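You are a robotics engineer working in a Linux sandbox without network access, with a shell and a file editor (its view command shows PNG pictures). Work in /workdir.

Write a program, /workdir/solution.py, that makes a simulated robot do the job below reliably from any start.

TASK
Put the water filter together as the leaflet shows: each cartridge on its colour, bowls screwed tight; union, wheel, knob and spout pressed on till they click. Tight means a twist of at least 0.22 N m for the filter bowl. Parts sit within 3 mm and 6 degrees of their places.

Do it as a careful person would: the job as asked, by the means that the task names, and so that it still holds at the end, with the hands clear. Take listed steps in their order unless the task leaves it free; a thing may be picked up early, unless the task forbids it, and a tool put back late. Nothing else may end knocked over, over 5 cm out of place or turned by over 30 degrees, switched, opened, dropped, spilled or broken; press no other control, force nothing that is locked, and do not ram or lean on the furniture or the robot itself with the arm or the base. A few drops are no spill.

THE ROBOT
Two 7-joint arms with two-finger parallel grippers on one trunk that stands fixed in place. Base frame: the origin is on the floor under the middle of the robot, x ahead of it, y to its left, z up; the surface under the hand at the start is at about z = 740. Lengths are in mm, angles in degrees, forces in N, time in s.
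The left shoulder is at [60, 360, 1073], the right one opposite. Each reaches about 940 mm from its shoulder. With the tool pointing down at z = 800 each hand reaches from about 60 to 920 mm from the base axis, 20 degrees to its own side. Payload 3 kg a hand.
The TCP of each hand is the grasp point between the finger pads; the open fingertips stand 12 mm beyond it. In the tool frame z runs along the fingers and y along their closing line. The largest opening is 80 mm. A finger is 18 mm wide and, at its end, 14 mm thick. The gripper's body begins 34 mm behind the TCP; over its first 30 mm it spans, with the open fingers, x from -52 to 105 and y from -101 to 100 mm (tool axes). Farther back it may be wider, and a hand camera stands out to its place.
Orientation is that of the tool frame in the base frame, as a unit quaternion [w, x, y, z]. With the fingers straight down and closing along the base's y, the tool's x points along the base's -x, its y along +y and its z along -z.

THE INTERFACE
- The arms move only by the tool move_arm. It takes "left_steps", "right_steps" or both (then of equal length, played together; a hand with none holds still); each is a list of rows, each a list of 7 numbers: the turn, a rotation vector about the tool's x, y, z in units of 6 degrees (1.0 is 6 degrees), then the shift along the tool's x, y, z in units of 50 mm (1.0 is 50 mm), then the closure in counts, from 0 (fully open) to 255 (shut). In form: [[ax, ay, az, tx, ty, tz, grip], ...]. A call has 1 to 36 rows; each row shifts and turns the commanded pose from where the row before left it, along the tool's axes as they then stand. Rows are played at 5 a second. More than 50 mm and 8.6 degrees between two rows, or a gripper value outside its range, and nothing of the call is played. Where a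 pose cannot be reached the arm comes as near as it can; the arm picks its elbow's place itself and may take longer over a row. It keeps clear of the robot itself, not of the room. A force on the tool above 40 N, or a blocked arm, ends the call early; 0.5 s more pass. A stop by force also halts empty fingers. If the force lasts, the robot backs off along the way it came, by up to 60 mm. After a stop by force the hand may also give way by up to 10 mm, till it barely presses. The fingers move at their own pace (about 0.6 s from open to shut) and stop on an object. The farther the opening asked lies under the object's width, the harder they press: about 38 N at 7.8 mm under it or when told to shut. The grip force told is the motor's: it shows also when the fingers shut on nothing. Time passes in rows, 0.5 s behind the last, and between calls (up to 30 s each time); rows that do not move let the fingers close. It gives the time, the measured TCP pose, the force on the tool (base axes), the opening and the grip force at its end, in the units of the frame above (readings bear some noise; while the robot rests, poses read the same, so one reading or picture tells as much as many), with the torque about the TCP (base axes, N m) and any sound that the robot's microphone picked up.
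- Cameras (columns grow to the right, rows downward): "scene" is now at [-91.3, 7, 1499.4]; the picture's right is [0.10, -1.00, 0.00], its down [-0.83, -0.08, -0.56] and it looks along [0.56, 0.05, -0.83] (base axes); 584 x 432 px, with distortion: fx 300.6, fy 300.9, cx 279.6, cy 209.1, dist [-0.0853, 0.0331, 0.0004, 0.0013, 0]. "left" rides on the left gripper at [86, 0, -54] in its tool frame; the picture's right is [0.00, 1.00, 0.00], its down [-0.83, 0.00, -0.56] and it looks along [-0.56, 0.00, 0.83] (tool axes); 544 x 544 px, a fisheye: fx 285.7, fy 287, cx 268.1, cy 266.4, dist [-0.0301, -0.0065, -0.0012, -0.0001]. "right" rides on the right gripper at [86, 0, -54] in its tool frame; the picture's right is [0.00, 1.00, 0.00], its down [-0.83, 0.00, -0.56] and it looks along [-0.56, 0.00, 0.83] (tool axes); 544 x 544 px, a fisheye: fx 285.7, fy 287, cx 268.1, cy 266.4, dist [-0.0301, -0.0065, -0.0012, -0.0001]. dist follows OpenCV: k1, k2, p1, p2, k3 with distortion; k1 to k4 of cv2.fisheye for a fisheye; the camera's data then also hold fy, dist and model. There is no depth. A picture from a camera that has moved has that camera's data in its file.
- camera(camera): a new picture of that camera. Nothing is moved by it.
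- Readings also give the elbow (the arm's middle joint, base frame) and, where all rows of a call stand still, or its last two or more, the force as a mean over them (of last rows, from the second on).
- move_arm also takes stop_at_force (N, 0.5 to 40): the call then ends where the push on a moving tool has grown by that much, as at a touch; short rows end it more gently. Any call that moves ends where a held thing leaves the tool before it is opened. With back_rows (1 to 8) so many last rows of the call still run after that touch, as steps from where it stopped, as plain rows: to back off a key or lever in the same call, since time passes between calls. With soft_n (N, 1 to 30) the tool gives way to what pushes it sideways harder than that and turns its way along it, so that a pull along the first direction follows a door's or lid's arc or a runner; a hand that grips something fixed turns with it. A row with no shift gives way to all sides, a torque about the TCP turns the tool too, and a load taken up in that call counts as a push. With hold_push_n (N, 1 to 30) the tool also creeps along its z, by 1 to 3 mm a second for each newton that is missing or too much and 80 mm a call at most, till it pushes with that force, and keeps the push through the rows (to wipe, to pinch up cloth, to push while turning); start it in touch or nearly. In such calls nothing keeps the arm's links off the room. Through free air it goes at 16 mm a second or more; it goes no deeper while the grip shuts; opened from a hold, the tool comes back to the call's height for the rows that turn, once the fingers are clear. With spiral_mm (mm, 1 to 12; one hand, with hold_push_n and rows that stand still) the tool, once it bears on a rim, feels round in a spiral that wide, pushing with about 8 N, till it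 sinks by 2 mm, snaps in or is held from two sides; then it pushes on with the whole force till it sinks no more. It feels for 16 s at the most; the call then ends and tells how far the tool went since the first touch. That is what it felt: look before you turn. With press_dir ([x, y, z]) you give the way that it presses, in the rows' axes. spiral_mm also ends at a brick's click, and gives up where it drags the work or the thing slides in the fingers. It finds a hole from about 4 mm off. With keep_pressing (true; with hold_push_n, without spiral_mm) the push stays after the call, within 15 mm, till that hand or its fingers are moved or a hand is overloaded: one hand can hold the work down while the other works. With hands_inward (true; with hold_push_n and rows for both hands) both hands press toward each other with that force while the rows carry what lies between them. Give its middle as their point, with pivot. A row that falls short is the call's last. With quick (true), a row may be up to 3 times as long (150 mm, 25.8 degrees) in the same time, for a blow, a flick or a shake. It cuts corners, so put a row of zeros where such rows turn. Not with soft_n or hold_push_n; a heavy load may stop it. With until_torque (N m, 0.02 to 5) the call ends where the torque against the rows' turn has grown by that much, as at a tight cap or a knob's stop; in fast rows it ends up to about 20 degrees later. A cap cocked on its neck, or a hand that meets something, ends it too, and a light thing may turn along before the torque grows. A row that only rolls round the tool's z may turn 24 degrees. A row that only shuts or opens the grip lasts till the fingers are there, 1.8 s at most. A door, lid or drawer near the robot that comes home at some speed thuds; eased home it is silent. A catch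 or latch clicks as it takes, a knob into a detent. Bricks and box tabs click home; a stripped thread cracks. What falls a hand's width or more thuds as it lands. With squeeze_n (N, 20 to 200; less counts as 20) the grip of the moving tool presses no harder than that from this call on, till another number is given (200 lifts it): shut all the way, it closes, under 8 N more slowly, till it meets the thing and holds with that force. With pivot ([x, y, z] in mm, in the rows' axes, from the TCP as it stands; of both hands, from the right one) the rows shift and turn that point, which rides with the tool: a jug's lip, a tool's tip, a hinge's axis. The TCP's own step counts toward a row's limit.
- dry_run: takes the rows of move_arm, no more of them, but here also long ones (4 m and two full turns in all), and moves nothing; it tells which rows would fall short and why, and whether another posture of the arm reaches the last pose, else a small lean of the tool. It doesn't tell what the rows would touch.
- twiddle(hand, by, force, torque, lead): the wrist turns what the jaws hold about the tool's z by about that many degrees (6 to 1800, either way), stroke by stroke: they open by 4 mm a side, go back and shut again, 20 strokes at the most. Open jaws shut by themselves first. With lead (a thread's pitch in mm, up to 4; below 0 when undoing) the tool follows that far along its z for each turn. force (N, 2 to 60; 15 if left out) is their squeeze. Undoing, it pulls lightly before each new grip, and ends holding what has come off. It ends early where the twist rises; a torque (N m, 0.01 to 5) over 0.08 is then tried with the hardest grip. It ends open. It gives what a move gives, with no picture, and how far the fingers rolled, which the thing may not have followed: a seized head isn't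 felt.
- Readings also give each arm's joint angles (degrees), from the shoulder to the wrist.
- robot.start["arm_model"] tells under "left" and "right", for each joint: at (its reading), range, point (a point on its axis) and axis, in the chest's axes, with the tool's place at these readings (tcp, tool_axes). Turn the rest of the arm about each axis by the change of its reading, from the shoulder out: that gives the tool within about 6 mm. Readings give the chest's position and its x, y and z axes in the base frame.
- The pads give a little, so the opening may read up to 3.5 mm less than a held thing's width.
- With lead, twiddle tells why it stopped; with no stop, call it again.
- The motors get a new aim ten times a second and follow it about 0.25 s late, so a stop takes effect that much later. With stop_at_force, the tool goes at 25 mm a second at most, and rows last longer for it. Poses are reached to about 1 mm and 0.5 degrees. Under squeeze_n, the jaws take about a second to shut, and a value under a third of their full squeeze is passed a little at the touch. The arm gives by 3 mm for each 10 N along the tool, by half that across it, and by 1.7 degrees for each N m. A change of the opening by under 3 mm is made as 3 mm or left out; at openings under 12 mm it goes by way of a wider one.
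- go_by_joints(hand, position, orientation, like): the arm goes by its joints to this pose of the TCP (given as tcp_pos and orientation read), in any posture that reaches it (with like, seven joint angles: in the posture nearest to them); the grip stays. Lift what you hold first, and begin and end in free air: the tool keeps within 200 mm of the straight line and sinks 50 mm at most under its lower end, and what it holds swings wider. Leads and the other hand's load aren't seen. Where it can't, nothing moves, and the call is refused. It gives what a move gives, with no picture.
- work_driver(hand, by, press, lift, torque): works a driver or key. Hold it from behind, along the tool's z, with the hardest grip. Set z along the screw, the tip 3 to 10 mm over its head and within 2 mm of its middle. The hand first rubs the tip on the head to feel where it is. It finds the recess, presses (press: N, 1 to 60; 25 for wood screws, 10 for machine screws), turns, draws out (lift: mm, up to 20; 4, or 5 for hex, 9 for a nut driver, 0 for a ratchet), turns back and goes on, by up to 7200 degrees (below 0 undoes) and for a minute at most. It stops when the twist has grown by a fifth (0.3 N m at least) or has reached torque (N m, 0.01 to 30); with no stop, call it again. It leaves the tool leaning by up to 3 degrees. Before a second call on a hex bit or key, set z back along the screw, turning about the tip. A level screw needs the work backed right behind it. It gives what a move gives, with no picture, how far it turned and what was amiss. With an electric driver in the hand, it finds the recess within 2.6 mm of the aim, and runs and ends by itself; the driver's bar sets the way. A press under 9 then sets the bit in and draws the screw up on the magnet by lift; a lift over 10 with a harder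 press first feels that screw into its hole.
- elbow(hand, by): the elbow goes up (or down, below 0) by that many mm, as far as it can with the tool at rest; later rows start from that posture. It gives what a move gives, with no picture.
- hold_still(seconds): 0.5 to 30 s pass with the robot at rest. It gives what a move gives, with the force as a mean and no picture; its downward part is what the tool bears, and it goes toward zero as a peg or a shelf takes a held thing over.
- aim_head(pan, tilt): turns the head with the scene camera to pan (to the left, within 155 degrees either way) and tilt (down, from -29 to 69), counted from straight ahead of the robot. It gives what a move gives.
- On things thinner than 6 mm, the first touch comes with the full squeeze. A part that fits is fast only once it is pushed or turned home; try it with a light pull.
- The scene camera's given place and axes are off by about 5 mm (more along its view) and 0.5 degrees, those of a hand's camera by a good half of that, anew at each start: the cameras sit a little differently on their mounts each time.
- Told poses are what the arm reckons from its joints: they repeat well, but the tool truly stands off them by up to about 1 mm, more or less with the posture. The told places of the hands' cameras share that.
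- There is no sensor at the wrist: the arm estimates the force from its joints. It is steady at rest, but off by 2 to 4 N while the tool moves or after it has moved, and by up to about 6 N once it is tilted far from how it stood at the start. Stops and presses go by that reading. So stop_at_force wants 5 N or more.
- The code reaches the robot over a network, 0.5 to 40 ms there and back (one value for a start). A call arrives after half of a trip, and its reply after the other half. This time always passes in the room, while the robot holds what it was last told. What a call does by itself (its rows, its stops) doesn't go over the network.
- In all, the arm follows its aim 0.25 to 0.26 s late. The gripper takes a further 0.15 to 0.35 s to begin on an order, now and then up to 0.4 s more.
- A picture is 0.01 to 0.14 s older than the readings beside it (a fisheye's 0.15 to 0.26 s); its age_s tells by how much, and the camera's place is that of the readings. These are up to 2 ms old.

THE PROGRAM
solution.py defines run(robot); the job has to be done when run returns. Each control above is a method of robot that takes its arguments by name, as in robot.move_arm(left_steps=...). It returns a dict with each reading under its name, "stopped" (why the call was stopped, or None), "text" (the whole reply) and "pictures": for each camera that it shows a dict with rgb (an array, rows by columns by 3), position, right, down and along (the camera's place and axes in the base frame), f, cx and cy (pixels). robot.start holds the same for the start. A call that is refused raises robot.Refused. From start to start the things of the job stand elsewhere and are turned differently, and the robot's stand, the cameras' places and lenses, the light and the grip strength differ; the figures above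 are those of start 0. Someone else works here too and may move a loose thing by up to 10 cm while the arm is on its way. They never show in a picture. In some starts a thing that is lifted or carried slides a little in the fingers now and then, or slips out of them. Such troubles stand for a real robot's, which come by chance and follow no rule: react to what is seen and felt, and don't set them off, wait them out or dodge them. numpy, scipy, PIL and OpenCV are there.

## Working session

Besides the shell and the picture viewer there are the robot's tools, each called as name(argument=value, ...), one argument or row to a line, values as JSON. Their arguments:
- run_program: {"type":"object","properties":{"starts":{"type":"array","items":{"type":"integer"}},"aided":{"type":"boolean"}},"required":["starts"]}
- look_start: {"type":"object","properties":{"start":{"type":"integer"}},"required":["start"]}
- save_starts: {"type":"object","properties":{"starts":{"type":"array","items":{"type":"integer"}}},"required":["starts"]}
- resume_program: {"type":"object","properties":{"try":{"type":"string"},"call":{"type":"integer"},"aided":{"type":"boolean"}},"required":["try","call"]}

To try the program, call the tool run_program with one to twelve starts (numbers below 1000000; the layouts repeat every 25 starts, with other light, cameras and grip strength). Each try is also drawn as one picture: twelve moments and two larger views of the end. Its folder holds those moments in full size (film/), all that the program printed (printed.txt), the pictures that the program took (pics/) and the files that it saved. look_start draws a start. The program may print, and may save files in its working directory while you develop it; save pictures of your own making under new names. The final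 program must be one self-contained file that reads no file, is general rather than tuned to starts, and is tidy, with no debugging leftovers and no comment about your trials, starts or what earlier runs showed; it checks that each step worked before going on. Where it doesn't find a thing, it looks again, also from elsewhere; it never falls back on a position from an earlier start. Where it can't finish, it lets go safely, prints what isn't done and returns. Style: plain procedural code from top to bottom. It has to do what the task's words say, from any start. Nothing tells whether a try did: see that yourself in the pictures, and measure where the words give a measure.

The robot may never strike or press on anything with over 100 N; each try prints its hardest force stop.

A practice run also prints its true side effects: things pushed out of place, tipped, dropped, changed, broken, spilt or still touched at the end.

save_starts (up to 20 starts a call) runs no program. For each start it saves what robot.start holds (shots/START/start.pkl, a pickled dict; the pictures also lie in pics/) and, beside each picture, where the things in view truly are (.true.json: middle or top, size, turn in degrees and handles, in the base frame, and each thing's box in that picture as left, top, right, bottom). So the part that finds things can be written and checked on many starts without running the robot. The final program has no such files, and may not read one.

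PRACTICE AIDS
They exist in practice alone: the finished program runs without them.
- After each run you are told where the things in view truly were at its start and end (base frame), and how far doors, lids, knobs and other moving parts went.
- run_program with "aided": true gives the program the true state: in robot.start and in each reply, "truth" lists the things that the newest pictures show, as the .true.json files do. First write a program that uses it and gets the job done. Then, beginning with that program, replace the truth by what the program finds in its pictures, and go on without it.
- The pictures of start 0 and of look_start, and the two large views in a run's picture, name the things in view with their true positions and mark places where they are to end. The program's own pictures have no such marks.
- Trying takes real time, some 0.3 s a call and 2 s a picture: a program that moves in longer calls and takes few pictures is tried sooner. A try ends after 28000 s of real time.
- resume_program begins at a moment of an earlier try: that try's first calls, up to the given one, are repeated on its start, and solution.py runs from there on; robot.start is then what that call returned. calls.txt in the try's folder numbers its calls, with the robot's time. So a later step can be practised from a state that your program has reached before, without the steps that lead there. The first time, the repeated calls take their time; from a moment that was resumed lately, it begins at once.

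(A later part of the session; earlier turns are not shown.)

```bash
cd /workdir && cat src/50_arm.py src/55_room.py src/60_look.py src/70_plan.py
```

```text
# ---------------------------------------------------------------------------
# The arms: what they reach, and plain moves.
# ---------------------------------------------------------------------------

SIDE = {"left": 1, "right": -1}
EASY_ROLL = -45.0


def tool_pose(place, yaw=0.0, tilt=0.0):
    """Fingers down, the camera behind them as seen along the yaw; a positive tilt points them back under it."""
    return pose_of(place, turn(Z * yaw) @ turn(Y * tilt) @ DOWN)


def lean_and_yaw(rotation):
    lean = turn_onto(-Z, rotation[:, 2])
    return turn_vector(lean), heading(lean.T @ rotation[:, 1]) - 90


def arm_chain(model, angles):
    """Joint axes, joint points and the tool's axes and place, for many sets of joint angles at once."""
    rotation, origin = np.tile(np.eye(3), (len(angles), 1, 1)), np.tile(model["chest"], (len(angles), 1))
    axes, points = [], []
    for axis, point, change in zip(model["axis"], model["point"], (angles - model["at"]).T):
        axes.append(rotation @ axis)
        points.append(origin + rotation @ point)
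        rotation = turn(axes[-1] * change[:, None]) @ rotation
        origin = points[-1] - rotation @ point
    return np.stack(axes, 1), np.stack(points, 1), rotation @ model["tool_axes"].T, origin + rotation @ model["tcp"]


def postures(model, poses):
    """For each tool pose: joint angles with the elbow up, their strain (infinite out of reach) and the joints' places."""
    poses, side = np.asarray(poses), model["side"]
    offset = poses[:, :3, 3] - 200 * poses[:, :3, 2] - model["shoulder"]
    bearing = heading(offset.T)
    yaw = heading((poses[:, :2, 1] - poses[:, :2, 2] * (poses[:, 2, 1] / (poses[:, 2, 2] - 1))[:, None]).T) - 90
    angles = np.tile([0.0, 20, 0, 110, 0, 50, 0], (len(poses), 1))
    angles[:, 0], angles[:, 6] = -side * bearing, EASY_ROLL + wrap(side * (yaw - bearing) - EASY_ROLL)
    low, high = model["range"].T
    for _ in range(30):
        axes, points, rotation, place = arm_chain(model, angles)
        error = np.hstack([(poses[:, :3, 3] - place) / 6, turn_vector(poses[:, :3, :3] @ rotation.transpose(0, 2, 1))])
        jacobian = np.dstack([np.cross(axes, place[:, None] - points) * np.radians(1 / 6), axes]).transpose(0, 2, 1)
        ease = 0.5 * (np.maximum(low + 15 - angles, 0) - np.maximum(angles - high + 15, 0)) - angles * [0, 0, 0.2, 0, 0, 0, 0]
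        wanted = error - np.einsum("nij,nj->ni", jacobian, ease)
        solved = np.linalg.solve(jacobian @ jacobian.transpose(0, 2, 1) + 1e-4 * np.eye(6), wanted[..., None])[..., 0]
        step = ease + np.einsum("nij,ni->nj", jacobian, solved)
        angles = np.clip(angles + step / np.maximum(1, np.abs(step).max(1, keepdims=True) / 15), low + 2, high - 2)
    room = np.minimum(angles - low, high - angles)
    strain = (np.maximum(1 - room / [30, 25, 30, 25, 50, 35, 55], 0) ** 2).sum(1) * 4 + (angles[:, 2] / 45) ** 2
    return angles, np.where(np.abs(error).max(1) < 0.3, strain, np.inf), points


def command(cell, name, **arguments):
    reply = getattr(cell["robot"], name)(**arguments)
    cell["reading"].update(reply)
    return reply


def tool_of(cell, hand):
    w, x, y, z = cell["reading"][hand + "_orientation"]
    return pose_of(cell["reading"][hand + "_tcp_pos"], Rotation.from_quat([x, y, z, w]).as_matrix())


def line(start, end, pace=40.0):
    """The poses of a straight move, at most `pace` mm apart."""
    twist, shift = turn_vector(end[:3, :3] @ start[:3, :3].T), end[:3, 3] - start[:3, 3]
    count = int(max(np.linalg.norm(shift) / pace, np.linalg.norm(twist) / 8)) + 1
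    return [pose_of(start[:3, 3] + shift * share, turn(twist * share) @ start[:3, :3]) for share in np.arange(1, count + 1) / count]


def sweep(model, start, roll, end):
    """The poses of a move round the shoulder; the wrist turns from its roll the way that keeps it off its stops."""
    ends = []
    for pose in (start, end):
        offset = pose[:3, 3] - model["shoulder"]
        lean, yaw = lean_and_yaw(pose[:3, :3])
        ends.append(np.array([np.hypot(*offset[:2]), heading(offset), offset[2], yaw, *lean]))
    change = ends[1] - ends[0]
    unwound = model["side"] * (postures(model, [end])[0][0, 6] - roll) + change[1]
    change[3] = unwound + wrap(change[3] - unwound)
    length = np.linalg.norm([change[0], np.radians(change[1]) * max(ends[0][0], ends[1][0]), change[2]])
    count = int(max(length / 42, (abs(change[3]) + np.linalg.norm(change[4:])) / 8)) + 1
    return [pose_of(model["shoulder"] + turn(Z * bearing) @ [radius, 0, height], turn(lean) @ turn(Z * yaw) @ DOWN)
            for radius, bearing, height, yaw, *lean in ends[0] + np.outer(np.arange(1, count + 1) / count, change)]


def rows_along(cell, hand, path):
    closure = float(np.clip(255 * (1 - cell["opening"][hand] / 80), 0, 255))
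    steps = [inverse(a) @ b for a, b in zip([tool_of(cell, hand), *path], path)]
    return [[*(turn_vector(step[:3, :3]) / 6).tolist(), *(step[:3, 3] / 50).tolist(), closure] for step in steps]


def follow(cell, hand, path, rest=0, **options):
    """Plays a path of tool poses, and rests at its end for some rows; gives the last reply."""
    path = list(path) + [path[-1]] * rest
    calls = -(-len(path) // 36)
    for part in np.array_split(np.array(path), calls):
        reply = command(cell, "move_arm", **{hand + "_steps": rows_along(cell, hand, list(part))}, **options)
        if reply["stopped"]:
            break
    return reply


def arm_models(start):
    models = {}
    for hand, side in SIDE.items():
        model = {key: np.array(value, float) for key, value in start["arm_model"][hand].items()}
        chest = np.array(start["chest position"], float)
        models[hand] = {**model, "side": side, "chest": chest, "shoulder": chest + model["point"][0]}
    return models


# ---------------------------------------------------------------------------
# The room as a map of heights, and moves that keep above it.
# ---------------------------------------------------------------------------

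MARGINS = PITCH * np.arange(9)
HEADROOM = 20.0
PARKING = {"left": tool_pose([320, 680, 1130], 10), "right": tool_pose([380, -560, 1130], -10)}


def cells_of(points):
    index = np.round((points[..., :2] - FLOOR_PLAN[0, 0, :2]) / PITCH).astype(int)
    return index[..., 0].clip(0, FLOOR_PLAN.shape[0] - 1), index[..., 1].clip(0, FLOOR_PLAN.shape[1] - 1)


def height_map(things):
    heights = np.zeros(FLOOR_PLAN.shape[:2], np.float32)
    for shape, pose in bodies(things):
        points = apply(pose, shape["skin"][:, :3])
        np.maximum.at(heights, cells_of(points), points[:, 2])
    return cv2.morphologyEx(heights, cv2.MORPH_CLOSE, np.ones((5, 5), np.uint8))


def relief_of(cell, apart=()):
    """The heights of the room without some things, once for each margin kept round what stands on the ground."""
    levels = [np.maximum(height_map(thing for thing in cell["things"] if not among(thing, apart)), cell["clutter"])]
    for k in range(1, len(MARGINS)):
        levels.append(cv2.dilate(levels[-1], cv2.getStructuringElement((cv2.MORPH_RECT, cv2.MORPH_CROSS)[k % 2], (3, 3))) + PITCH / 2)
    return np.maximum(np.array(levels), cell["ground"])


def swept_boxes(shut, opened):
    """The hand's boxes, with the fingers all through their way between two openings."""
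    return [(np.minimum(a[0], b[0]), np.maximum(a[1], b[1]), a[2]) for a, b in zip(hand_boxes(shut), hand_boxes(opened))]


def hand_skin(shut, opened):
    """Points on the fingers, and points on the rest of the hand."""
    boxes = swept_boxes(shut, opened)
    return [make_shape([], part)["skin"][:, :3] for part in (boxes[:6], boxes[6:])]


def clearances(relief, poses, points, sunk):
    """For each tool pose, sunk a little, the margin that these points of the hand keep; below 0 where they meet the room."""
    found = []
    for pose in poses:
        placed = apply(pose, points) - sunk * Z
        rows, columns = cells_of(placed)
        near = relief[-1][rows, columns] > placed[:, 2]
        found.append((relief[:, rows[near], columns[near]] <= placed[near, 2]).all(1).sum())
    return PITCH * (np.array(found) - 1)


def at_least(pose, height):
    return shifted(pose, Z * max(0, height - pose[2, 3]))


def safe_height(cell, hand, poses):
    """The height of the TCP at which the hand and its load pass over everything at these poses."""
    load = cell["held"][hand]
    points = hand_skin(cell["opening"][hand], max(cell["opening"][hand], cell["reading"][hand + "_width"]))
    points = np.vstack(points + ([apply(load["grasp"], SHAPES[load["kind"]]["skin"][:, :3])] if load else []))
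    heights = relief_of(cell)[-1]
    placed = [apply(pose, points) for pose in poses]
    return HEADROOM + max(pose[2, 3] + (heights[cells_of(own)] - own[:, 2]).max() for pose, own in zip(poses, placed))


def travel(cell, hand, goal, rest=0):
    """Up as far as needed, across, and straight down to the goal; the other hand makes room first."""
    other = "left" if hand == "right" else "right"
    if goal is not PARKING[hand] and np.linalg.norm(tool_of(cell, other)[:3, 3] - PARKING[other][:3, 3]) > 30:
        travel(cell, other, PARKING[other])
    model, start, roll = cell["arms"][hand], tool_of(cell, hand), cell["reading"][hand + "_joint angles"][6]
    height = safe_height(cell, hand, [start, *sweep(model, start, roll, goal)])
    up, over = at_least(start, height), at_least(goal, height)
    path = line(start, up) + sweep(model, up, roll, over) + line(over, goal)
    if abs(cell["reading"][hand + "_joint angles"][2]) > 30:
        command(cell, "elbow", hand=hand, by=150)
    return follow(cell, hand, path, rest)


# ---------------------------------------------------------------------------
# Looking round the table.
# ---------------------------------------------------------------------------

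CAMERA = (86, 0, -54)
UNCALIBRATED = np.eye(4)


def take_view(cell, hand):
    picture = command(cell, "camera", camera=hand)["pictures"][hand]
    view = make_view(picture, tool_of(cell, hand), cell["reading"][hand + "_width"])
    view["hand"], view["pose"] = hand, view["told"] @ cell["mounts"][hand]
    add_paints(view)
    return view


def view_from(cell, hand, pose):
    """A picture from this tool pose, or from as far above it as the room demands."""
    travel(cell, hand, at_least(pose, safe_height(cell, hand, [pose])), rest=4)
    return take_view(cell, hand)


def place_base(cell, pose):
    """Takes note of where the base stands, with all that is fitted to it."""
    for thing in cell["things"]:
        if "seat" in thing:
            thing["pose"] = pose @ thing["seat"]


def calibrate_hand(cell, hand):
    base = cell["base"]["pose"]
    bearing = heading(base[:3, 3] - cell["arms"][hand]["shoulder"])
    views = [view_from(cell, hand, tool_pose([*base[:2, 3], TABLE + 168], bearing + SIDE[hand] * roll, tilt))
             for roll, tilt in ((60, 0), (-10, 0), (-45, 25), (-45, -25), (-80, 0), (-150, 0))]
    cell["mounts"][hand], pose = calibrate(views, base)
    place_base(cell, pose_of(pose[:3, 3], turn(Z * heading(pose[:3, 0]))))


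def map_ground(cell, views, table):
    """Finds the trays with their fixtures, the bare table, and what else lies about."""
    wood, mat = ground_paints(views, cell["things"], table)
    trays = find_trays(mat)
    cell["things"] += find_fixtures(views, cell["things"], trays)
    on_tray = np.zeros(wood.shape, bool)
    for tray in trays:
        on_tray |= (np.abs(apply(inverse(tray), FLOOR_PLAN)[..., :2]) < np.array(TRAY) / 2 + 1).all(2)
    corners = cv2.convexHull(np.column_stack(cells_of(table)[::-1]).astype(np.int32))
    on_table = cv2.fillConvexPoly(np.zeros(wood.shape, np.uint8), corners, 1) > 0
    known = ndimage.distance_transform_edt(~on_tray & (height_map(cell["things"]) == 0)) * PITCH < 25
    strange = ndimage.binary_opening(on_table & ~known & (ndimage.uniform_filter(wood, 3) < 0.2), iterations=5)
    return {"ground": np.float32(np.where(on_tray, TRAY_TOP, TABLE)), "clutter": np.float32(strange * (TABLE + 65)),
            "bare": on_table & ~on_tray & ~strange}


def survey(cell):
    """Looks over the whole table and finds the base, the leaflet and the parts that aren't fitted yet."""
    cell.update(things=[], clutter=np.float32(0), ground=np.float32(TABLE + 270))
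    aside = RANDOM.uniform(-25, 25, 2) * min(cell["surveys"], 1)
    cell["surveys"] += 1
    views = [view_from(cell, hand, tool_pose([x + aside[0], SIDE[hand] * y + aside[1], TABLE + 320], 0, tilt))
             for hand in ("right", "left") for x, y, tilt in ((430, 440, 25), (690, 440, 12), (690, 110, 12), (440, 110, 25))]
    table = find_table(views)
    bases = search("base", views, [], table, (560, 0), (380, 350))
    if not bases or bases[0]["rating"] < DOUBTFUL:
        return False
    cell["base"].update(bases[0])
    cell["things"] = [cell["base"], *cell["fitted"]]
    place_base(cell, bases[0]["pose"])
    x, y = cell["base"]["pose"][:2, 3]
    leaflets = search("leaflet", views, cell["things"], table, (x + 250, y), (250, 350))
    if not leaflets or leaflets[0]["rating"] < DOUBTFUL:
        return False
    cell.update(things=cell["things"] + leaflets[:1], ground=np.float32(TABLE + 130))
    for hand in ("left", "right"):
        if cell["mounts"][hand] is UNCALIBRATED:
            calibrate_hand(cell, hand)
        stops = np.linspace(max(330, table[:, 0].min() + 40), table[:, 0].min() + 350, 3) + aside[0]
        views += [view_from(cell, hand, tool_pose([ahead, y + SIDE[hand] * out, TABLE + 190], 0, np.interp(ahead, [400, 750], [25, 5])))
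                  for out, order in ((210, -1), (360, 1), (510, -1)) for ahead in stops[::order]]
    for view in views:
        view["pose"] = view["told"] @ cell["mounts"][view["hand"]]
    table, wanted = find_table(views), [step["kind"] for step in STEPS[len(cell["fitted"]):]]
    for kind in ("bowl", "orange", "union", "cream", "black", "seal", "wheel", "knob", "disc", "spout", "strainer"):
        if kind == "spout":
            ground = map_ground(cell, views, table)
        if kind in wanted:
            found = search(kind, views, cell["things"], table, (table[:, 0].min() + 300, y), (310, 680), wanted.count(kind))
            cell["things"] += [thing for thing in found[:wanted.count(kind)] if thing["rating"] > DOUBTFUL]
            note(kind, [check(cell, t) for t in found[:wanted.count(kind) + 1]])  #DEBUG
    cell.update(ground)
    return True


def close_poses(cell, hand, thing):
    """Two tool poses from which the hand's camera sees a thing well, from different sides."""
    shape, middle = SHAPES[thing["kind"]], middle_of(thing)
    ways = np.array(list(itertools.product(range(0, 360, 30), (0, 20), (0, 40, 90, 140))))
    poses = np.array([tool_pose(middle, yaw, tilt) @ pose_of([0, 0, -45 - 0.7 * shape["radius"] - back]) for yaw, tilt, back in ways])
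    room = clearances(relief_of(cell), poses, np.vstack(hand_skin(80, 80)), HEADROOM)
    costs = np.where(room < MARGINS[-2], np.inf, postures(cell["arms"][hand], poses)[1] + ways[:, 2] / 30 + ways[:, 1] / 40)
    points, others = apply(thing["pose"], shape["skin"][::10, :3]), bodies(other for other in cell["things"] if other is not thing)
    for k in np.flatnonzero(costs < costs.min() + 8):
        eye = apply(poses[k], CAMERA)
        costs[k] += 8 * np.mean(cast_all(others, eye, unit(points - eye))[0] < np.linalg.norm(points - eye, axis=1) - 3)
    first = costs.argmin()
    second = (costs + ((np.abs(wrap(ways[:, 0] - ways[first, 0])) - 100) / 30) ** 2).argmin()
    return poses[[first, second]]


def inspect(cell, hand, thing):
    """Takes a close look at a thing and corrects its pose; gives the pictures, or none where it isn't there."""
    cell["opening"][hand] = 80
    views = [view_from(cell, hand, pose) for pose in close_poses(cell, hand, thing)]
    others = [other for other in cell["things"] if other is not thing]
    masks = [view["clear"] for view in views]
    found = max(settle(thing, views, others), identify(thing["kind"], views, masks, others, middle_of(thing), 2.5), key=merit)
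    note("inspect", hand, thing["kind"], check(cell, found))  #DEBUG
    snap(views, [found], "inspect")  #DEBUG
    if found["rating"] < DOUBTFUL:
        return []
    thing.update(found)
    return views


# ---------------------------------------------------------------------------
# Planning: which hand takes a part how, and by which stops it gets to its seat.
# ---------------------------------------------------------------------------

SPINS = np.arange(0, 360, 15)
GAP = 14.0
STOP_COST = 5.0
LAID = {"disc": 37, "bowl": 90, "strainer": 90, "spout": 90, **{paint: 90 for paint in CARTRIDGES}}

# Ways to hold a part: the TCP's place in it (x counts toward the hand), the width there, and leans from its axis.
GRIPS = {
    "seal": [((0, 27.2, 14.8), 3.9, [0])],
    **{paint: [((0, 0, 76), 37, range(0, 76, 15)), ((0, 0, 55), 37, [90])] for paint in CARTRIDGES},
    "disc": [((0, 0, 21), 41.8, range(0, 61, 10))],
    "bowl": [((0, 0, 116.5), 34.4, [0]), ((0, 0, 90), 57, range(30, 91, 10)), ((0, 0, 57), 57, [80, 90])],
    "strainer": [((0, 0, 36), 13.5, (0, 10, 20)), ((9.5, 0, 31), 13.5, (35, 45, 55)), ((6.5, 0, 17), 13.5, [90])],
    "union": [((0, 0, 30), 33.8, range(0, 61, 10))],
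    "wheel": [((0, 0, 19), 31.8, (0, 10, 20)), ((1.5, 0, 17), 31.8, (35, 45, 55))],
    "knob": [((0, 0, 25), 25.2, (0, 10, 20)), ((4.5, 0, 22), 25.2, (35, 45, 55))],
    "spout": [((0, 0, 106), 9.8, (0, 10, 20)), ((9.5, 0, 62), 9.8, (35, 45, 55))],
}

# Ways to press a part home with the fingertips, in the same form.
PRESSES = {
    "seal": [((0, 0, 17), 51.5, [0])],
    **{kind: [((0, 0, top + 12), 0, (0, 10, 20))] for kind, top in (("strainer", 33), ("union", 31.5), ("wheel", 17), ("knob", 23.5))},
}


def grips_of(entries):
    """Tool poses in a part's frame, by way of holding and by spin round its axis; the widths and the leans."""
    ways = [(point, width, sign * lean) for point, width, leans in entries for lean in leans for sign in ((1, -1) if lean else (1,))]
    poses = [[pose_of(rotation=turn(Z * spin)) @ tool_pose(np.multiply(point, [np.sign(lean), 1, 1]), 0, lean) for spin in SPINS]
             for point, _, lean in ways]
    return np.array(poses), np.array([way[1] for way in ways]), np.array([way[2] for way in ways])


def fouls_part(kind, grip, width):
    """Whether the hand would meet a part elsewhere than with its pads."""
    points = apply(inverse(grip), SHAPES[kind]["skin"][:, :3])
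    return any(((points > low) & (points < high)).all(1).any() for low, high, _ in swept_boxes(width + 1.5, width + GAP))


def tool_costs(cell, hand, tools, widths, relief, gap, rise):
    """What speaks against each tool pose of a table of grips: leaning, tight room and strain on the arm."""
    lean, slope = angle_between(tools[..., :3, 2], -Z), np.abs(angle_between(tools[..., :3, 1], Z) - 90)
    costs = np.where((lean < 62) & (slope < 26), (lean / 30) ** 2 + (slope / 10) ** 2, np.inf)
    for row, poses, width in zip(costs, tools, widths):
        for points, sunk, penalties in zip(hand_skin(width, width + gap), (1, 5), ((6, 2.5, 1, 0.3), (np.inf, 10, 5, 3, 2, 1.2, 0.7, 0.3))):
            tried = np.isfinite(row)
            room = clearances(relief, poses[tried], points, sunk)
            row[tried] += np.array([np.inf, *penalties, 0, 0, 0, 0, 0])[(room / PITCH + 1).astype(int)]
    for height in (0, rise):
        tried = np.isfinite(costs)
        if tried.any():
            costs[tried] += postures(cell["arms"][hand], [shifted(tool, Z * height) for tool in tools[tried]])[1] / 2
    return costs


def station(cell, kind, pose, relief, seat=False):
    """A pose of a part, with the cost of each grip on it there for each hand."""
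    if kind not in KEYED and tilt_of(pose) > 1:
        across = unit(np.cross(Z, pose[:3, 2]))
        pose = pose_of(pose[:3, 3], np.column_stack([np.cross(across, pose[:3, 2]), across, pose[:3, 2]]))
    grips, widths, leans = grips_of(GRIPS[kind])
    extra = np.zeros(grips.shape[:2])
    if kind in KEYED:
        extra[[[fouls_part(kind, grip, width) for grip in row] for row, width in zip(grips, widths)]] = np.inf
    if seat:
        extra += np.where((leans != 0) & (kind == "bowl"), np.inf, (leans / 25) ** 2)[:, None]
    tools = shifted(pose, Z * seat * ENTRIES[kind][1]) @ grips
    rise = 95 if seat and kind == "bowl" else 50
    return {"pose": pose, **{hand: extra + tool_costs(cell, hand, tools, widths, relief, 8 if seat else GAP, rise) for hand in SIDE}}


def best_move(kind, start, end, hands=SIDE):
    """The cheapest way to take a part from one station to another with a single grip."""
    grips, widths, _ = grips_of(GRIPS[kind])
    moves = []
    for hand in hands:
        costs = start[hand] + (end[hand] if kind in KEYED else end[hand].min(1, keepdims=True))
        way, spin = np.unravel_index(costs.argmin(), costs.shape)
        twist = 0 if kind in KEYED else SPINS[end[hand][way].argmin()] - SPINS[spin]
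        moves.append({"cost": costs[way, spin], "hand": hand, "grip": grips[way, spin], "width": widths[way],
                      "from": start["pose"], "to": end["pose"] @ pose_of(rotation=turn(Z * twist))})
    return min(moves, key=cost_of)


def cost_of(move):
    return move["cost"]


def free_spots(cell, thing, relief):
    """A few roomy places on the bare table, near the thing and near the base."""
    room = ndimage.distance_transform_edt(cell["bare"] & (relief[0] <= TABLE)) * PITCH
    places, room = FLOOR_PLAN[::8, ::8].reshape(-1, 3), room[::8, ::8].ravel()
    way = sum(np.linalg.norm(places - middle_of(end), axis=1) for end in (thing, cell["base"]))
    costs = np.where(room > SHAPES[thing["kind"]]["radius"] / 2 + 20, way / 5 - np.minimum(room, 110), np.inf)
    spots = []
    while len(spots) < 6 and np.isfinite(costs.min()):
        spots.append((places[costs.argmin()], room[costs.argmin()]))
        costs[np.linalg.norm(places - spots[-1][0], axis=1) < 110] = np.inf
    return spots


def stops_at(cell, kind, spots, tilt, relief):
    """The stations at which a part may be put down with this tilt."""
    shape, stops = SHAPES[kind], []
    for (place, _), yaw in itertools.product(spots, range(0, 360, 45) if tilt or kind in KEYED else [0]):
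        rotation = turn(Z * yaw) @ turn(Y * tilt)
        offset = [*(rotation @ shape["middle"])[:2], (shape["skin"][:, :3] @ rotation[2]).min()]
        stops.append(station(cell, kind, pose_of(place - offset, rotation), relief))
    return stops


def starts_of(cell, thing):
    """The relief without a thing, and the stations that it is at: a cartridge is alike at both ends."""
    under = [other for other in cell["things"] if other["kind"] == "pedestal" and thing["kind"] == "seal"
             and np.linalg.norm(middle_of(other) - middle_of(thing)) < 15]
    relief, poses = relief_of(cell, [thing, *under]), [thing["pose"]]
    if thing["kind"] in CARTRIDGES:
        poses.append(thing["pose"] @ pose_of([0, 0, 85], DOWN))
    return relief, [station(cell, thing["kind"], pose, relief) for pose in poses]


def plan_move(cell, thing, seat):
    """The first move on the cheapest way of a part to its seat, by stops on the table where that helps."""
    kind, (relief, starts) = thing["kind"], starts_of(cell, thing)
    goals = [{**station(cell, kind, seat, relief, seat=True), "onward": 0}]

    def cheapest(origins):
        moves = [(best_move(kind, origin, goal), goal) for origin in origins for goal in goals]
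        return min(({**move, "cost": move["cost"] + goal["onward"], "seats": goal is goals[0]} for move, goal in moves), key=cost_of)

    for level, tilt in enumerate([0] * (kind != "spout") + [LAID[kind]] * (kind in LAID) if kind in LAID else [0]):
        if cheapest(starts)["cost"] < (level + 2) * STOP_COST:
            break
        spots = [spot for spot in free_spots(cell, thing, relief) if not tilt or spot[1] > SHAPES[kind]["radius"] + 20]
        stops = stops_at(cell, kind, spots, tilt, relief)
        toll = STOP_COST * (3 if kind in ("disc", "strainer", "seal") and not tilt else 1)
        ways = [sum(np.linalg.norm(stop["pose"][:3, 3] - end[:3, 3]) for end in (seat, thing["pose"])) for stop in stops]
        goals += [{**stop, "onward": toll + way / 500 + cheapest([stop])["cost"]} for stop, way in zip(stops, ways)]
    return cheapest(starts)
```

```bash
cd /workdir && cat dev/lib.py dev/data.py dev/t_plan.py dev/t_find.py dev/t_cal.py dev/p2.sh solution.py; cat dev/exp0.py
```

```text
# development access to the program's parts
import glob, json, sys, pickle
from PIL import Image
for _f in sorted(glob.glob('/workdir/src/[0-9]*.py')):
    exec(compile(open(_f).read(), _f, 'exec'), globals())
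CAM_NOM = pose_of([86,0,-54], np.array([[0,1,0],[-.8265,0,-.563],[-.563,0,.8265]]).T)
def loadview(path, fix=np.eye(4), w=80):
    p = json.load(open(path.replace('.png','.json'))); p['rgb'] = np.array(Image.open(path).convert('RGB'))
    R = Rotation.from_matrix(np.array([p['right'],p['down'],p['along']]).T).as_matrix()
    v = make_view(p, pose_of(p['position'], R)@inverse(CAM_NOM), w); v['name']=path.split('/')[-1]; v['pose']=v['told']@fix
    return v
def crop(v,p,r,size=300,gamma=.8):
    c=project(v,np.array([p],float))[0]; r=r*286/np.linalg.norm(v['pose'][:3,3]-p); sc=size/(2*r)
    return cv2.warpAffine((255*(v['rgb']/255.)**gamma).astype(np.uint8),np.array([[sc,0,-(c[0]-r)*sc],[0,sc,-(c[1]-r)*sc]]),(size,size),flags=cv2.INTER_CUBIC)
def overlay(view, things, box=None, sc=4, size=None):
    pts=[seen_edges(s,p,view,[t for t in things if t[1] is not p])[1] for s,p in things]
    pts=np.vstack(pts)
    if box is None:
        if not len(pts): return np.zeros((size or 10,size or 10,3),np.uint8)
        lo,hi=pts.min(0)-10,pts.max(0)+10
        if size: m=(lo+hi)/2; r=(hi-lo).max()/2; lo,hi=m-r,m+r
        box=(*lo,*hi)
    if size: sc=size/(box[2]-box[0])
    W,H=(size,size) if size else (int((box[2]-box[0])*sc),int((box[3]-box[1])*sc))
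    M=np.array([[sc,0,-box[0]*sc],[0,sc,-box[1]*sc]])
    im=cv2.warpAffine(view['rgb'],M,(W,H),flags=cv2.INTER_CUBIC)
    for p in pts: cv2.circle(im,tuple(int(x) for x in np.round((p-box[:2])*sc*16)),14,(0,255,255),-1,cv2.LINE_AA,4)
    cv2.putText(im,view.get('name',''),(2,10),0,.35,(255,255,0),1)
    return im
def mosaic(ims, cols, out='/workdir/pics/a.png'):
    w=max(i.shape[1] for i in ims);h=max(i.shape[0] for i in ims)
    W=np.zeros((h*((len(ims)+cols-1)//cols),w*min(cols,len(ims)),3),np.uint8)
    for k,i in enumerate(ims): W[(k//cols)*h:(k//cols)*h+i.shape[0],(k%cols)*w:(k%cols)*w+i.shape[1]]=i
    Image.fromarray(W).save(out)
def pstr(p): return f"{p[:3,3].round(2)} z={p[:3,2].round(3)} yaw={heading(p[:3,0]):.2f}"
np.set_printoptions(suppress=True, linewidth=170)
from lib import *
import os
def hand_thing(T,w=80): return ({'faces':np.zeros((0,11)),'boxes':hand_boxes(w)[:7],'middle':np.zeros(3),'radius':1e4},T)
def load_run(d):
    D=pickle.load(open(d+'/data.pkl','rb')); fs=[f for f in sorted(glob.glob(d+'/pics/*.png')) if '/000_' not in f]
    V=[]
    for f,m in zip(fs,D['views']):
        pic=dict(m['pic']); pic['rgb']=np.array(Image.open(f).convert('RGB'))
        v=make_view(pic,m['tool'],80); v['name']=f.split('/')[-1]; v['tag']=m['tag']; v['hand']=m['hand']; V.append(v)
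    return V,D['start']
def load_cal(d):
    V,st=load_run(d); C=pickle.load(open(d+'/cal.pkl','rb'))
    for v in V: v['pose']=v['told']@C[v['hand']][0]
    return V,st,C['left'][1]
KIND={'bowl seal':'seal','sediment cartridge':'cream','carbon cartridge':'black','mineral cartridge':'orange','centring disc':'disc','filter bowl':'bowl','inlet strainer':'strainer','hose union':'union','month wheel':'wheel','flow knob':'knob','filter base':'base'}
def ortho(V,centre,yaw,half,z,step=1.0,k=5):
    g=grid(np.arange(-half[0],half[0],step),np.arange(-half[1],half[1],step),[0.])[:,:,0]; P=apply(pose_of([*centre[:2],z],turn(Z*yaw)),g)
    C=[];W=[]
    for v in V:
        px=project(v,P); C.append(lookup(v['image'],px)); W.append(lookup(v['clear'],px)/((P-v['pose'][:3,3])**2).sum(-1))
    C=np.array(C);W=np.array(W); o=np.argsort(-W,0)[:k]
    return np.median(np.take_along_axis(C,o[...,None],0),0).clip(0,255).astype(np.uint8)
from data import *
import time
def load_cell(d):
    V,st,B=load_cal(d); S=[v for v in V if v['tag']!='calib']
    for v in S: add_paints(v)
    T=[t for t in pickle.load(open(d+'/things.pkl','rb')) if t['kind'] not in('holder','pedestal')]; T[0]['seat']=np.eye(4)
    cell={'reading':st,'arms':arm_models(st),'things':T,'base':T[0],'fitted':[]}
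    cell.update(map_ground(cell,S,find_table(S))); return cell
def show(m,kind):
    if not np.isfinite(m['cost']): return 'NONE'
    t=m['from']@m['grip']; return f"{m['hand'][0]} c{m['cost']:.0f} w{m['width']:.0f} L{angle_between(m['grip'][:3,2],-Z):.0f} "+('seat' if m['seats'] else f"stop t{tilt_of(m['to']):.0f} {m['to'][:2,3].round()}")
def dry(cell):
    for step in STEPS:
        t0=time.time(); out=[]; kind=step['kind']; seat=cell['base']['pose']@step['seat']
        for k in range(4):
            m,t=min(((plan_move(cell,t,seat),t) for t in cell['things'] if t['kind']==kind and 'seat' not in t),key=lambda x:x[0]['cost']); out.append(show(m,kind))
            t['pose']=m['to']
            if m['seats'] or not np.isfinite(m['cost']): break
        t['pose']=seat; t['seat']=step['seat']
        if len(out)>1 or m['cost']>5: print(step['name'],out,round(time.time()-t0),flush=True)
if __name__=='__main__':
    d=sys.argv[1]; cell=load_cell(d); print(d); r=relief_of(cell)[0]
    im=np.uint8(np.clip((r-735)*3,0,255)); im=np.dstack([im,im,np.maximum(im,cell['bare']*90).astype(np.uint8)]); Image.fromarray(im[80:520,50:900]).save(d+'/relief.png')
    dry(cell)
from data import *
import time
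def check(t,st):
    c=[x for x in st['truth'] if KIND[x['name']]==t['kind']]
    if not c: return f"{middle_of(t).round()} tilt {angle_between(t['pose'][:3,2],Z):.0f} yaw {heading(t['pose'][:3,0]):.0f}"
    m=middle_of(t); x=min(c,key=lambda x:np.linalg.norm(m-x['centre'])); d=np.linalg.norm(m-x['centre']); tl=angle_between(t['pose'][:3,2],Z)
    return f"d={d:.1f} tilt {tl:.0f}/{x['tilt']}"+(f" yaw {wrap(heading(t['pose'][:3,0])-x['yaw']):.0f}" if t['kind'] in TURNED else '')
if __name__=='__main__':
  for d in sys.argv[1:]:
    V,st,B=load_cal(d); S=[v for v in V if v['tag']!='calib']; H=[v for v in V if v['tag']=='high']
    for v in S: add_paints(v)
    table=find_table(H); things=[]; centre=np.array([550,0]); reach=(350,300); print(d,table.min(0),table.max(0))
    for kind,n in [('base',1),('leaflet',1),('bowl',3),('orange',1),('union',1),('cream',1),('black',1),('seal',3),('wheel',1),('knob',1),('disc',3),('spout',1),('strainer',1)]:
        if kind=='spout':
            t0=time.time(); wood,mat=ground_paints(S,things,table); trays=find_trays(mat); F=find_fixtures(S,things,trays); things+=F
        t0=time.time(); F=search(kind,H if kind in('base','leaflet') else S,things,table,centre,reach,n); things+=F[:n]
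        print(f'{kind} {time.time()-t0:.0f}s',' | '.join(f"{t['score']:.2f} {t['matched']:.2f} {t['painted']:.2f} "+(check(t,st) if k<n else '') for k,t in enumerate(F[:n+1])))
        if kind=='base': centre=things[0]['pose'][:2,3]; reach=(450,200)
        if kind=='leaflet': reach=(350,640); centre=np.array([560,centre[1]])
    pickle.dump(things,open(d+'/things.pkl','wb'))
from data import *
import time
for d in sys.argv[1:]:
    t=time.time(); V,st=load_run(d); print(d,time.time()-t)
    b=[t for t in st['truth'] if t['name']=='filter base'][0]; B=pose_of([*b['centre'][:2],740],turn(Z*b['yaw'])); out={}
    for h in SIDE:
        t=time.time(); C=[v for v in V if v['hand']==h and v['tag']=='calib']
        F,P=calibrate(C,shifted(B,[2,-2,0])); out[h]=(F,P)
        for v in V:
            if v['hand']==h: v['pose']=v['told']@F
        Q,m=refine_pose(SHAPES['base'],P,C,freedoms((1,1,1),(.2,.2,.5)))
        Q2,m2=fit_pose(SHAPES['base'],P,[v for v in V if v['hand']==h and v['tag']=='survey'],freedoms((2,2,2),(0,0,.5)))
        print(h,F[:3,3].round(2),turn_vector(F[:3,:3]).round(2),pstr(P),round(m,2),'survey',(Q2-P)[:3,3].round(2),round(m2,2),round(time.time()-t,1),b['centre'],b['yaw'])
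    pickle.dump(out,open(d+'/cal.pkl','wb'))
# run a script over run dirs on two cores
export OMP_NUM_THREADS=1 OPENBLAS_NUM_THREADS=1; cd /workdir/dev; S=$1; shift
printf '%s\n' "$@" | xargs -P2 -I{} sh -c "python $S {} > {}/$(basename $S .py).txt 2>&1"
for d in "$@"; do cat $d/$(basename $S .py).txt; done
import sys; sys.path.insert(0,'/workdir/dev')
from lib import *
import time
LOG=open('log.txt','a')
def log(*a): print(*a,file=LOG,flush=True)
def run(robot):
    flat=np.zeros(FLOOR_PLAN.shape[:2],np.float32)
    cell={'robot':robot,'reading':dict(robot.start),'opening':{'left':80,'right':80},'held':{'left':None,'right':None},'mounts':{h:np.eye(4) for h in SIDE},
          'arms':arm_models(robot.start),'things':[],'clutter':flat,'ground':flat+1010}
    out={'start':{k:v for k,v in robot.start.items() if k!='pictures'},'views':[]}
    b=[t for t in robot.start['truth'] if t['name']=='filter base'][0]['centre']
    def shot(h,g,tag):
        v=view_from(cell,h,g); r=cell['reading']; a,s,_=postures(cell['arms'][h],[g]); t=tool_of(cell,h)
        log(h,g[:3,3].round(),'err',np.linalg.norm(t[:3,3]-g[:3,3]).round(1),np.round(r[h+'_joint angles']),s.round(1),r['time_s'],r['stopped'],time.strftime('%X'))
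        out['views'].append({'hand':h,'tag':tag,'tool':t,'truth':r['truth'],'pic':{k:x for k,x in r['pictures'][h].items() if k!='rgb'}})
        if abs(r[h+'_joint angles'][2])>12:
            r=command(cell,'elbow',hand=h,by=150); log('   elbow',np.round(r[h+'_joint angles']),r['time_s'],r['stopped'],np.linalg.norm(tool_of(cell,h)[:3,3]-t[:3,3]).round(1))
    for h in ('right','left'):
        s=SIDE[h]
        for x,y,tilt in ((420,440,25),(440,110,25),(640,110,15)): shot(h,tool_pose([x,s*y,1060],0,tilt),'high')
    cell['ground']=flat+870; cell['clutter']=np.float32(np.clip(740+(FLOOR_PLAN[...,0]-b[0]-190)*1.73,0,1005)*(np.abs(FLOOR_PLAN[...,1]-b[1])<400))
    for h in ('left','right'):
        s=SIDE[h]; az=heading(np.array(b)-cell['arms'][h]['shoulder'])
        for roll,tilt in ((60,0),(-10,0),(-45,25),(-45,-25),(-80,0),(-150,0)):
            shot(h,tool_pose([b[0],b[1],908],az+s*roll,tilt),'calib')
        xs=np.linspace(max(330,b[0]-190),b[0]+110,3)
        for k,y in enumerate((210,360,510)):
            for x in xs[::(-1,1)[k%2]]: shot(h,tool_pose([x,b[1]+s*y,930],0,np.interp(x,[400,750],[25,5])),'survey')
    pickle.dump(out,open('data.pkl','wb'))
# experiment helpers
import sys; sys.path.insert(0,'/workdir/dev')
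from lib import *
S={'grip':{'left':0,'right':0},'fix':{'left':np.eye(4),'right':np.eye(4)}}
LOG=open('log.txt','a')
def log(*a): print(*a,file=LOG,flush=True)
def call(name,**kw):
    r=getattr(S['robot'],name)(**kw); S['r']=r; return r
def tool(h):
    q=S['r'][h+'_orientation']; return pose_of(S['r'][h+'_tcp_pos'],Rotation.from_quat([*q[1:],q[0]]).as_matrix())
def rows_to(a,b,grip,mm=40,deg=8):
    rv=turn_vector(a[:3,:3].T@b[:3,:3]); d=b[:3,3]-a[:3,3]
    n=max(1,int(np.ceil(max(np.linalg.norm(d)/mm,np.linalg.norm(rv)/deg)))); rows=[]
    for i in range(n):
        R=a[:3,:3]@turn(rv*i/n); rows.append([float(x) for x in (*(rv/n/6),*(R.T@d/n/50),grip)])
    return rows
def extra(r): return {k:v for k,v in r.items() if not k.startswith(('left_','right_','chest','head','left j','right j')) and k not in('text','pictures','truth','time_s','stopped')}
def go(h,*goals,mm=40,deg=8,rest=0,tag='',**kw):
    a=tool(h); rows=[]
    for b in goals: rows+=rows_to(a,b,S['grip'][h],mm,deg); a=b
    rows+=[[0]*6+[S['grip'][h]]]*rest
    for i in range(0,len(rows),36):
        r=call('move_arm',**{h+'_steps':rows[i:i+36]},**kw)
        if r['stopped']: break
    p=tool(h)
    if tag or r['stopped']: log(tag,h,'at',p[:3,3].round(1),'err',(p[:3,3]-b[:3,3]).round(1),'F',r[h+'_wrist_force'],'T',r[h+'_wrist_torque'],'w',r[h+'_width'],r[h+'_grasp_force'],'t',r['time_s'],r['stopped'],extra(r))
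    return r
def grip(h,w,**kw):
    S['grip'][h]=float(np.clip(255*(1-w/80),0,255)); return go(h,tool(h),rest=2,tag=f'grip{w}',**kw)
def hand_shape(w): return {'faces':np.zeros((0,11)),'boxes':hand_boxes(w+0)[:7],'middle':np.zeros(3),'radius':1e4}
def look(h):
    r=S['robot'].camera(camera=h); p=r['pictures'][h]; v=dict(p)
    v['told']=pose_of(p['position'],Rotation.from_matrix(np.array([p['right'],p['down'],p['along']]).T).as_matrix()); v['pose']=v['told']@S['fix'][h]
    yy,xx=np.mgrid[:544,:544]; c=(np.hypot(xx-p['cx'],yy-p['cy'])<285); c[:3]=0;c[:,:3]=0;c[:,-3:]=0; v['clear']=c.astype(np.float32)
    v['tool']=tool(h); v['hand']=(hand_shape(S['r'][h+'_width']),v['tool']); add_edges(v); v['name']=h; return v
def tp(p,yaw=0,tilt=0): return pose_of(p,turn(Z*yaw)@turn(Y*tilt)@DOWN)
def campose(c,yaw=0,tilt=0):
    R=tp(c,yaw,tilt)[:3,:3]; return pose_of(np.array(c)-R@[86,0,-54],R)
def truth(name):
    return [t for t in S['robot'].start['truth'] if t['name']==name]
def calibrate(h,B,yaws):
    import t_he
    V=[];P=[]
    for yaw in yaws:
        go(h,campose(B[:3,3]+turn(Z*yaw)@[-70,0,240],yaw,10),rest=4); v=look(h)
        p,m=fit_pose(SHAPES['base'],B,[v],freedoms((3,3,3),(.5,.5,.7)),[v['hand']]); V.append(v);P.append(p)
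    import io,contextlib
    with contextlib.redirect_stdout(LOG): S['fix'][h]=t_he.solve(V,P)
    for v in V: v['pose']=v['told']@S['fix'][h]
    return fit_pose(SHAPES['base'],B,V,freedoms((2,2,0),(0,0,1)))[0]
def save(n='state'): pickle.dump({k:v for k,v in S.items() if k not in('robot','r')},open(f'/workdir/dev/{n}.pkl','wb'))
def begin(robot,n=None):
    if n: S.update(pickle.load(open(f'/workdir/dev/{n}.pkl','rb')))
    S['robot']=robot; S['r']=robot.start
def snap(v,things,name): Image.fromarray(overlay(v,things,size=400)).save(name+'.png')
def measure(h,kind,guess,yaw=0,free=None,dist=140):
    c=apply(guess,SHAPES[kind]['middle']); top=apply(guess,SHAPES[kind]['skin'][:,:3])[:,2].max()
    cp=campose([*(c[:2]-turn(Z*yaw)[:2,0]*25),top+dist],yaw)
    t=tool(h); zz=max(t[2,3],cp[2,3],910)
    go(h,pose_of([*t[:2,3],zz],t[:3,:3]),pose_of([*cp[:2,3],zz],cp[:3,:3]),cp,rest=4); v=look(h)
    p,m=fit_pose(SHAPES[kind],guess,[v],freedoms((2,2,0)) if free is None else free,[v['hand']]); log('measure',kind,pstr(p),round(m,2))
    return p
def inhand(h,kind,rel,tag):
    v=look(h); p,m=fit_pose(SHAPES[kind],v['tool']@rel,[v],freedoms((1,.4,1),(.5,1.5,0),v['tool'][:3,:3]),[v['hand']])
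    d=inverse(rel)@inverse(v['tool'])@p; log('inhand',kind,'d(tool)',(rel[:3,:3]@d[:3,3]).round(2),(rel[:3,:3]@turn_vector(d[:3,:3])).round(2),round(m,2))
    snap(v,[(SHAPES[kind],p)],tag); return v,inverse(v['tool'])@p
def place_over(h,kind,rel,seat_in_base,lift,tag,yaw=0,tilt=0):
    # hover, measure base and part in one picture, return the tool's goal
    B=S['B']; seat=B@seat_in_base
    R=turn(Z*yaw)@turn_onto((turn(Z*0)@DOWN@rel[:3,:3])[:,2],Z)@DOWN; g=pose_of(seat[:3,3]-R@rel[:3,3],R)
    t=tool(h); zz=max(t[2,3],g[2,3]+lift,S.get('safe',860)+abs(rel[2,3]))
    go(h,pose_of([*t[:2,3],zz],t[:3,:3]),pose_of([*g[:2,3],zz],R),shifted(g,Z*lift),rest=4,mm=30)
    v,rel2=inhand(h,kind,rel,tag)
    B2,m=fit_pose(SHAPES['base'],B,[v],freedoms((1,1,.3),(0,0,.3)),[v['hand'],(SHAPES[kind],v['tool']@rel2)]+S.get('on',[])); log('base',pstr(B2),round(m,2))
    S['B']=B2=pose_of([*B2[:2,3],740],B2[:3,:3]); seat=B2@seat_in_base
    return pose_of(seat[:3,3]-R@rel2[:3,3],R),rel2
def pick(h,kind,guess,dz,w0,w1,yaw=0,tilt=0,**kw):
    p=measure(h,kind,guess,yaw); grip(h,w0)
    g=tp(p[:3,3]+[0,0,dz],yaw,tilt); go(h,shifted(g,Z*45),shifted(g,Z*8)); go(h,g,mm=5,tag='down')
    grip(h,w1,**kw); rel=inverse(tool(h))@p
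    go(h,shifted(g,Z*20),mm=6,tag='lift'); return rel
def lean_grasp(p,height,theta,up=1):
    a=p[:3,2]; y=unit(np.cross(Z,a)); d=-np.cross(a,y); d=d*np.sign(-d[2]); z=np.cos(np.radians(theta))*d-np.sin(np.radians(theta))*a
    x=np.cross(y,z)
    if x[2]*up<0: x,y=-x,-y
    return pose_of(apply(p,[0,0,height]),np.column_stack([x,y,z]))
def lying(c,head): a=np.array([np.cos(np.radians(head)),np.sin(np.radians(head)),0]); return pose_of(np.array(c)-57.2*a,turn_onto(Z,a))
def joints(h): log('   joints',S['r'][h+'_joint angles'])
def rep(h,tag): r=S['r']; log(tag,tool(h)[:3,3].round(1),'F',r[h+'_wrist_force'],'T',r[h+'_wrist_torque'],'w',r[h+'_width'],r['time_s'],(r['stopped'] or '')[:90],{k:v for k,v in extra(r).items() if not k.startswith('stopped')})
def tr(h,*names):
    r=S['robot'].camera(camera=h); log('    ',[(t['name'],t['centre'],t['yaw'],t['tilt']) for t in r['truth'] if any(n in t['name'] for n in names)])
```

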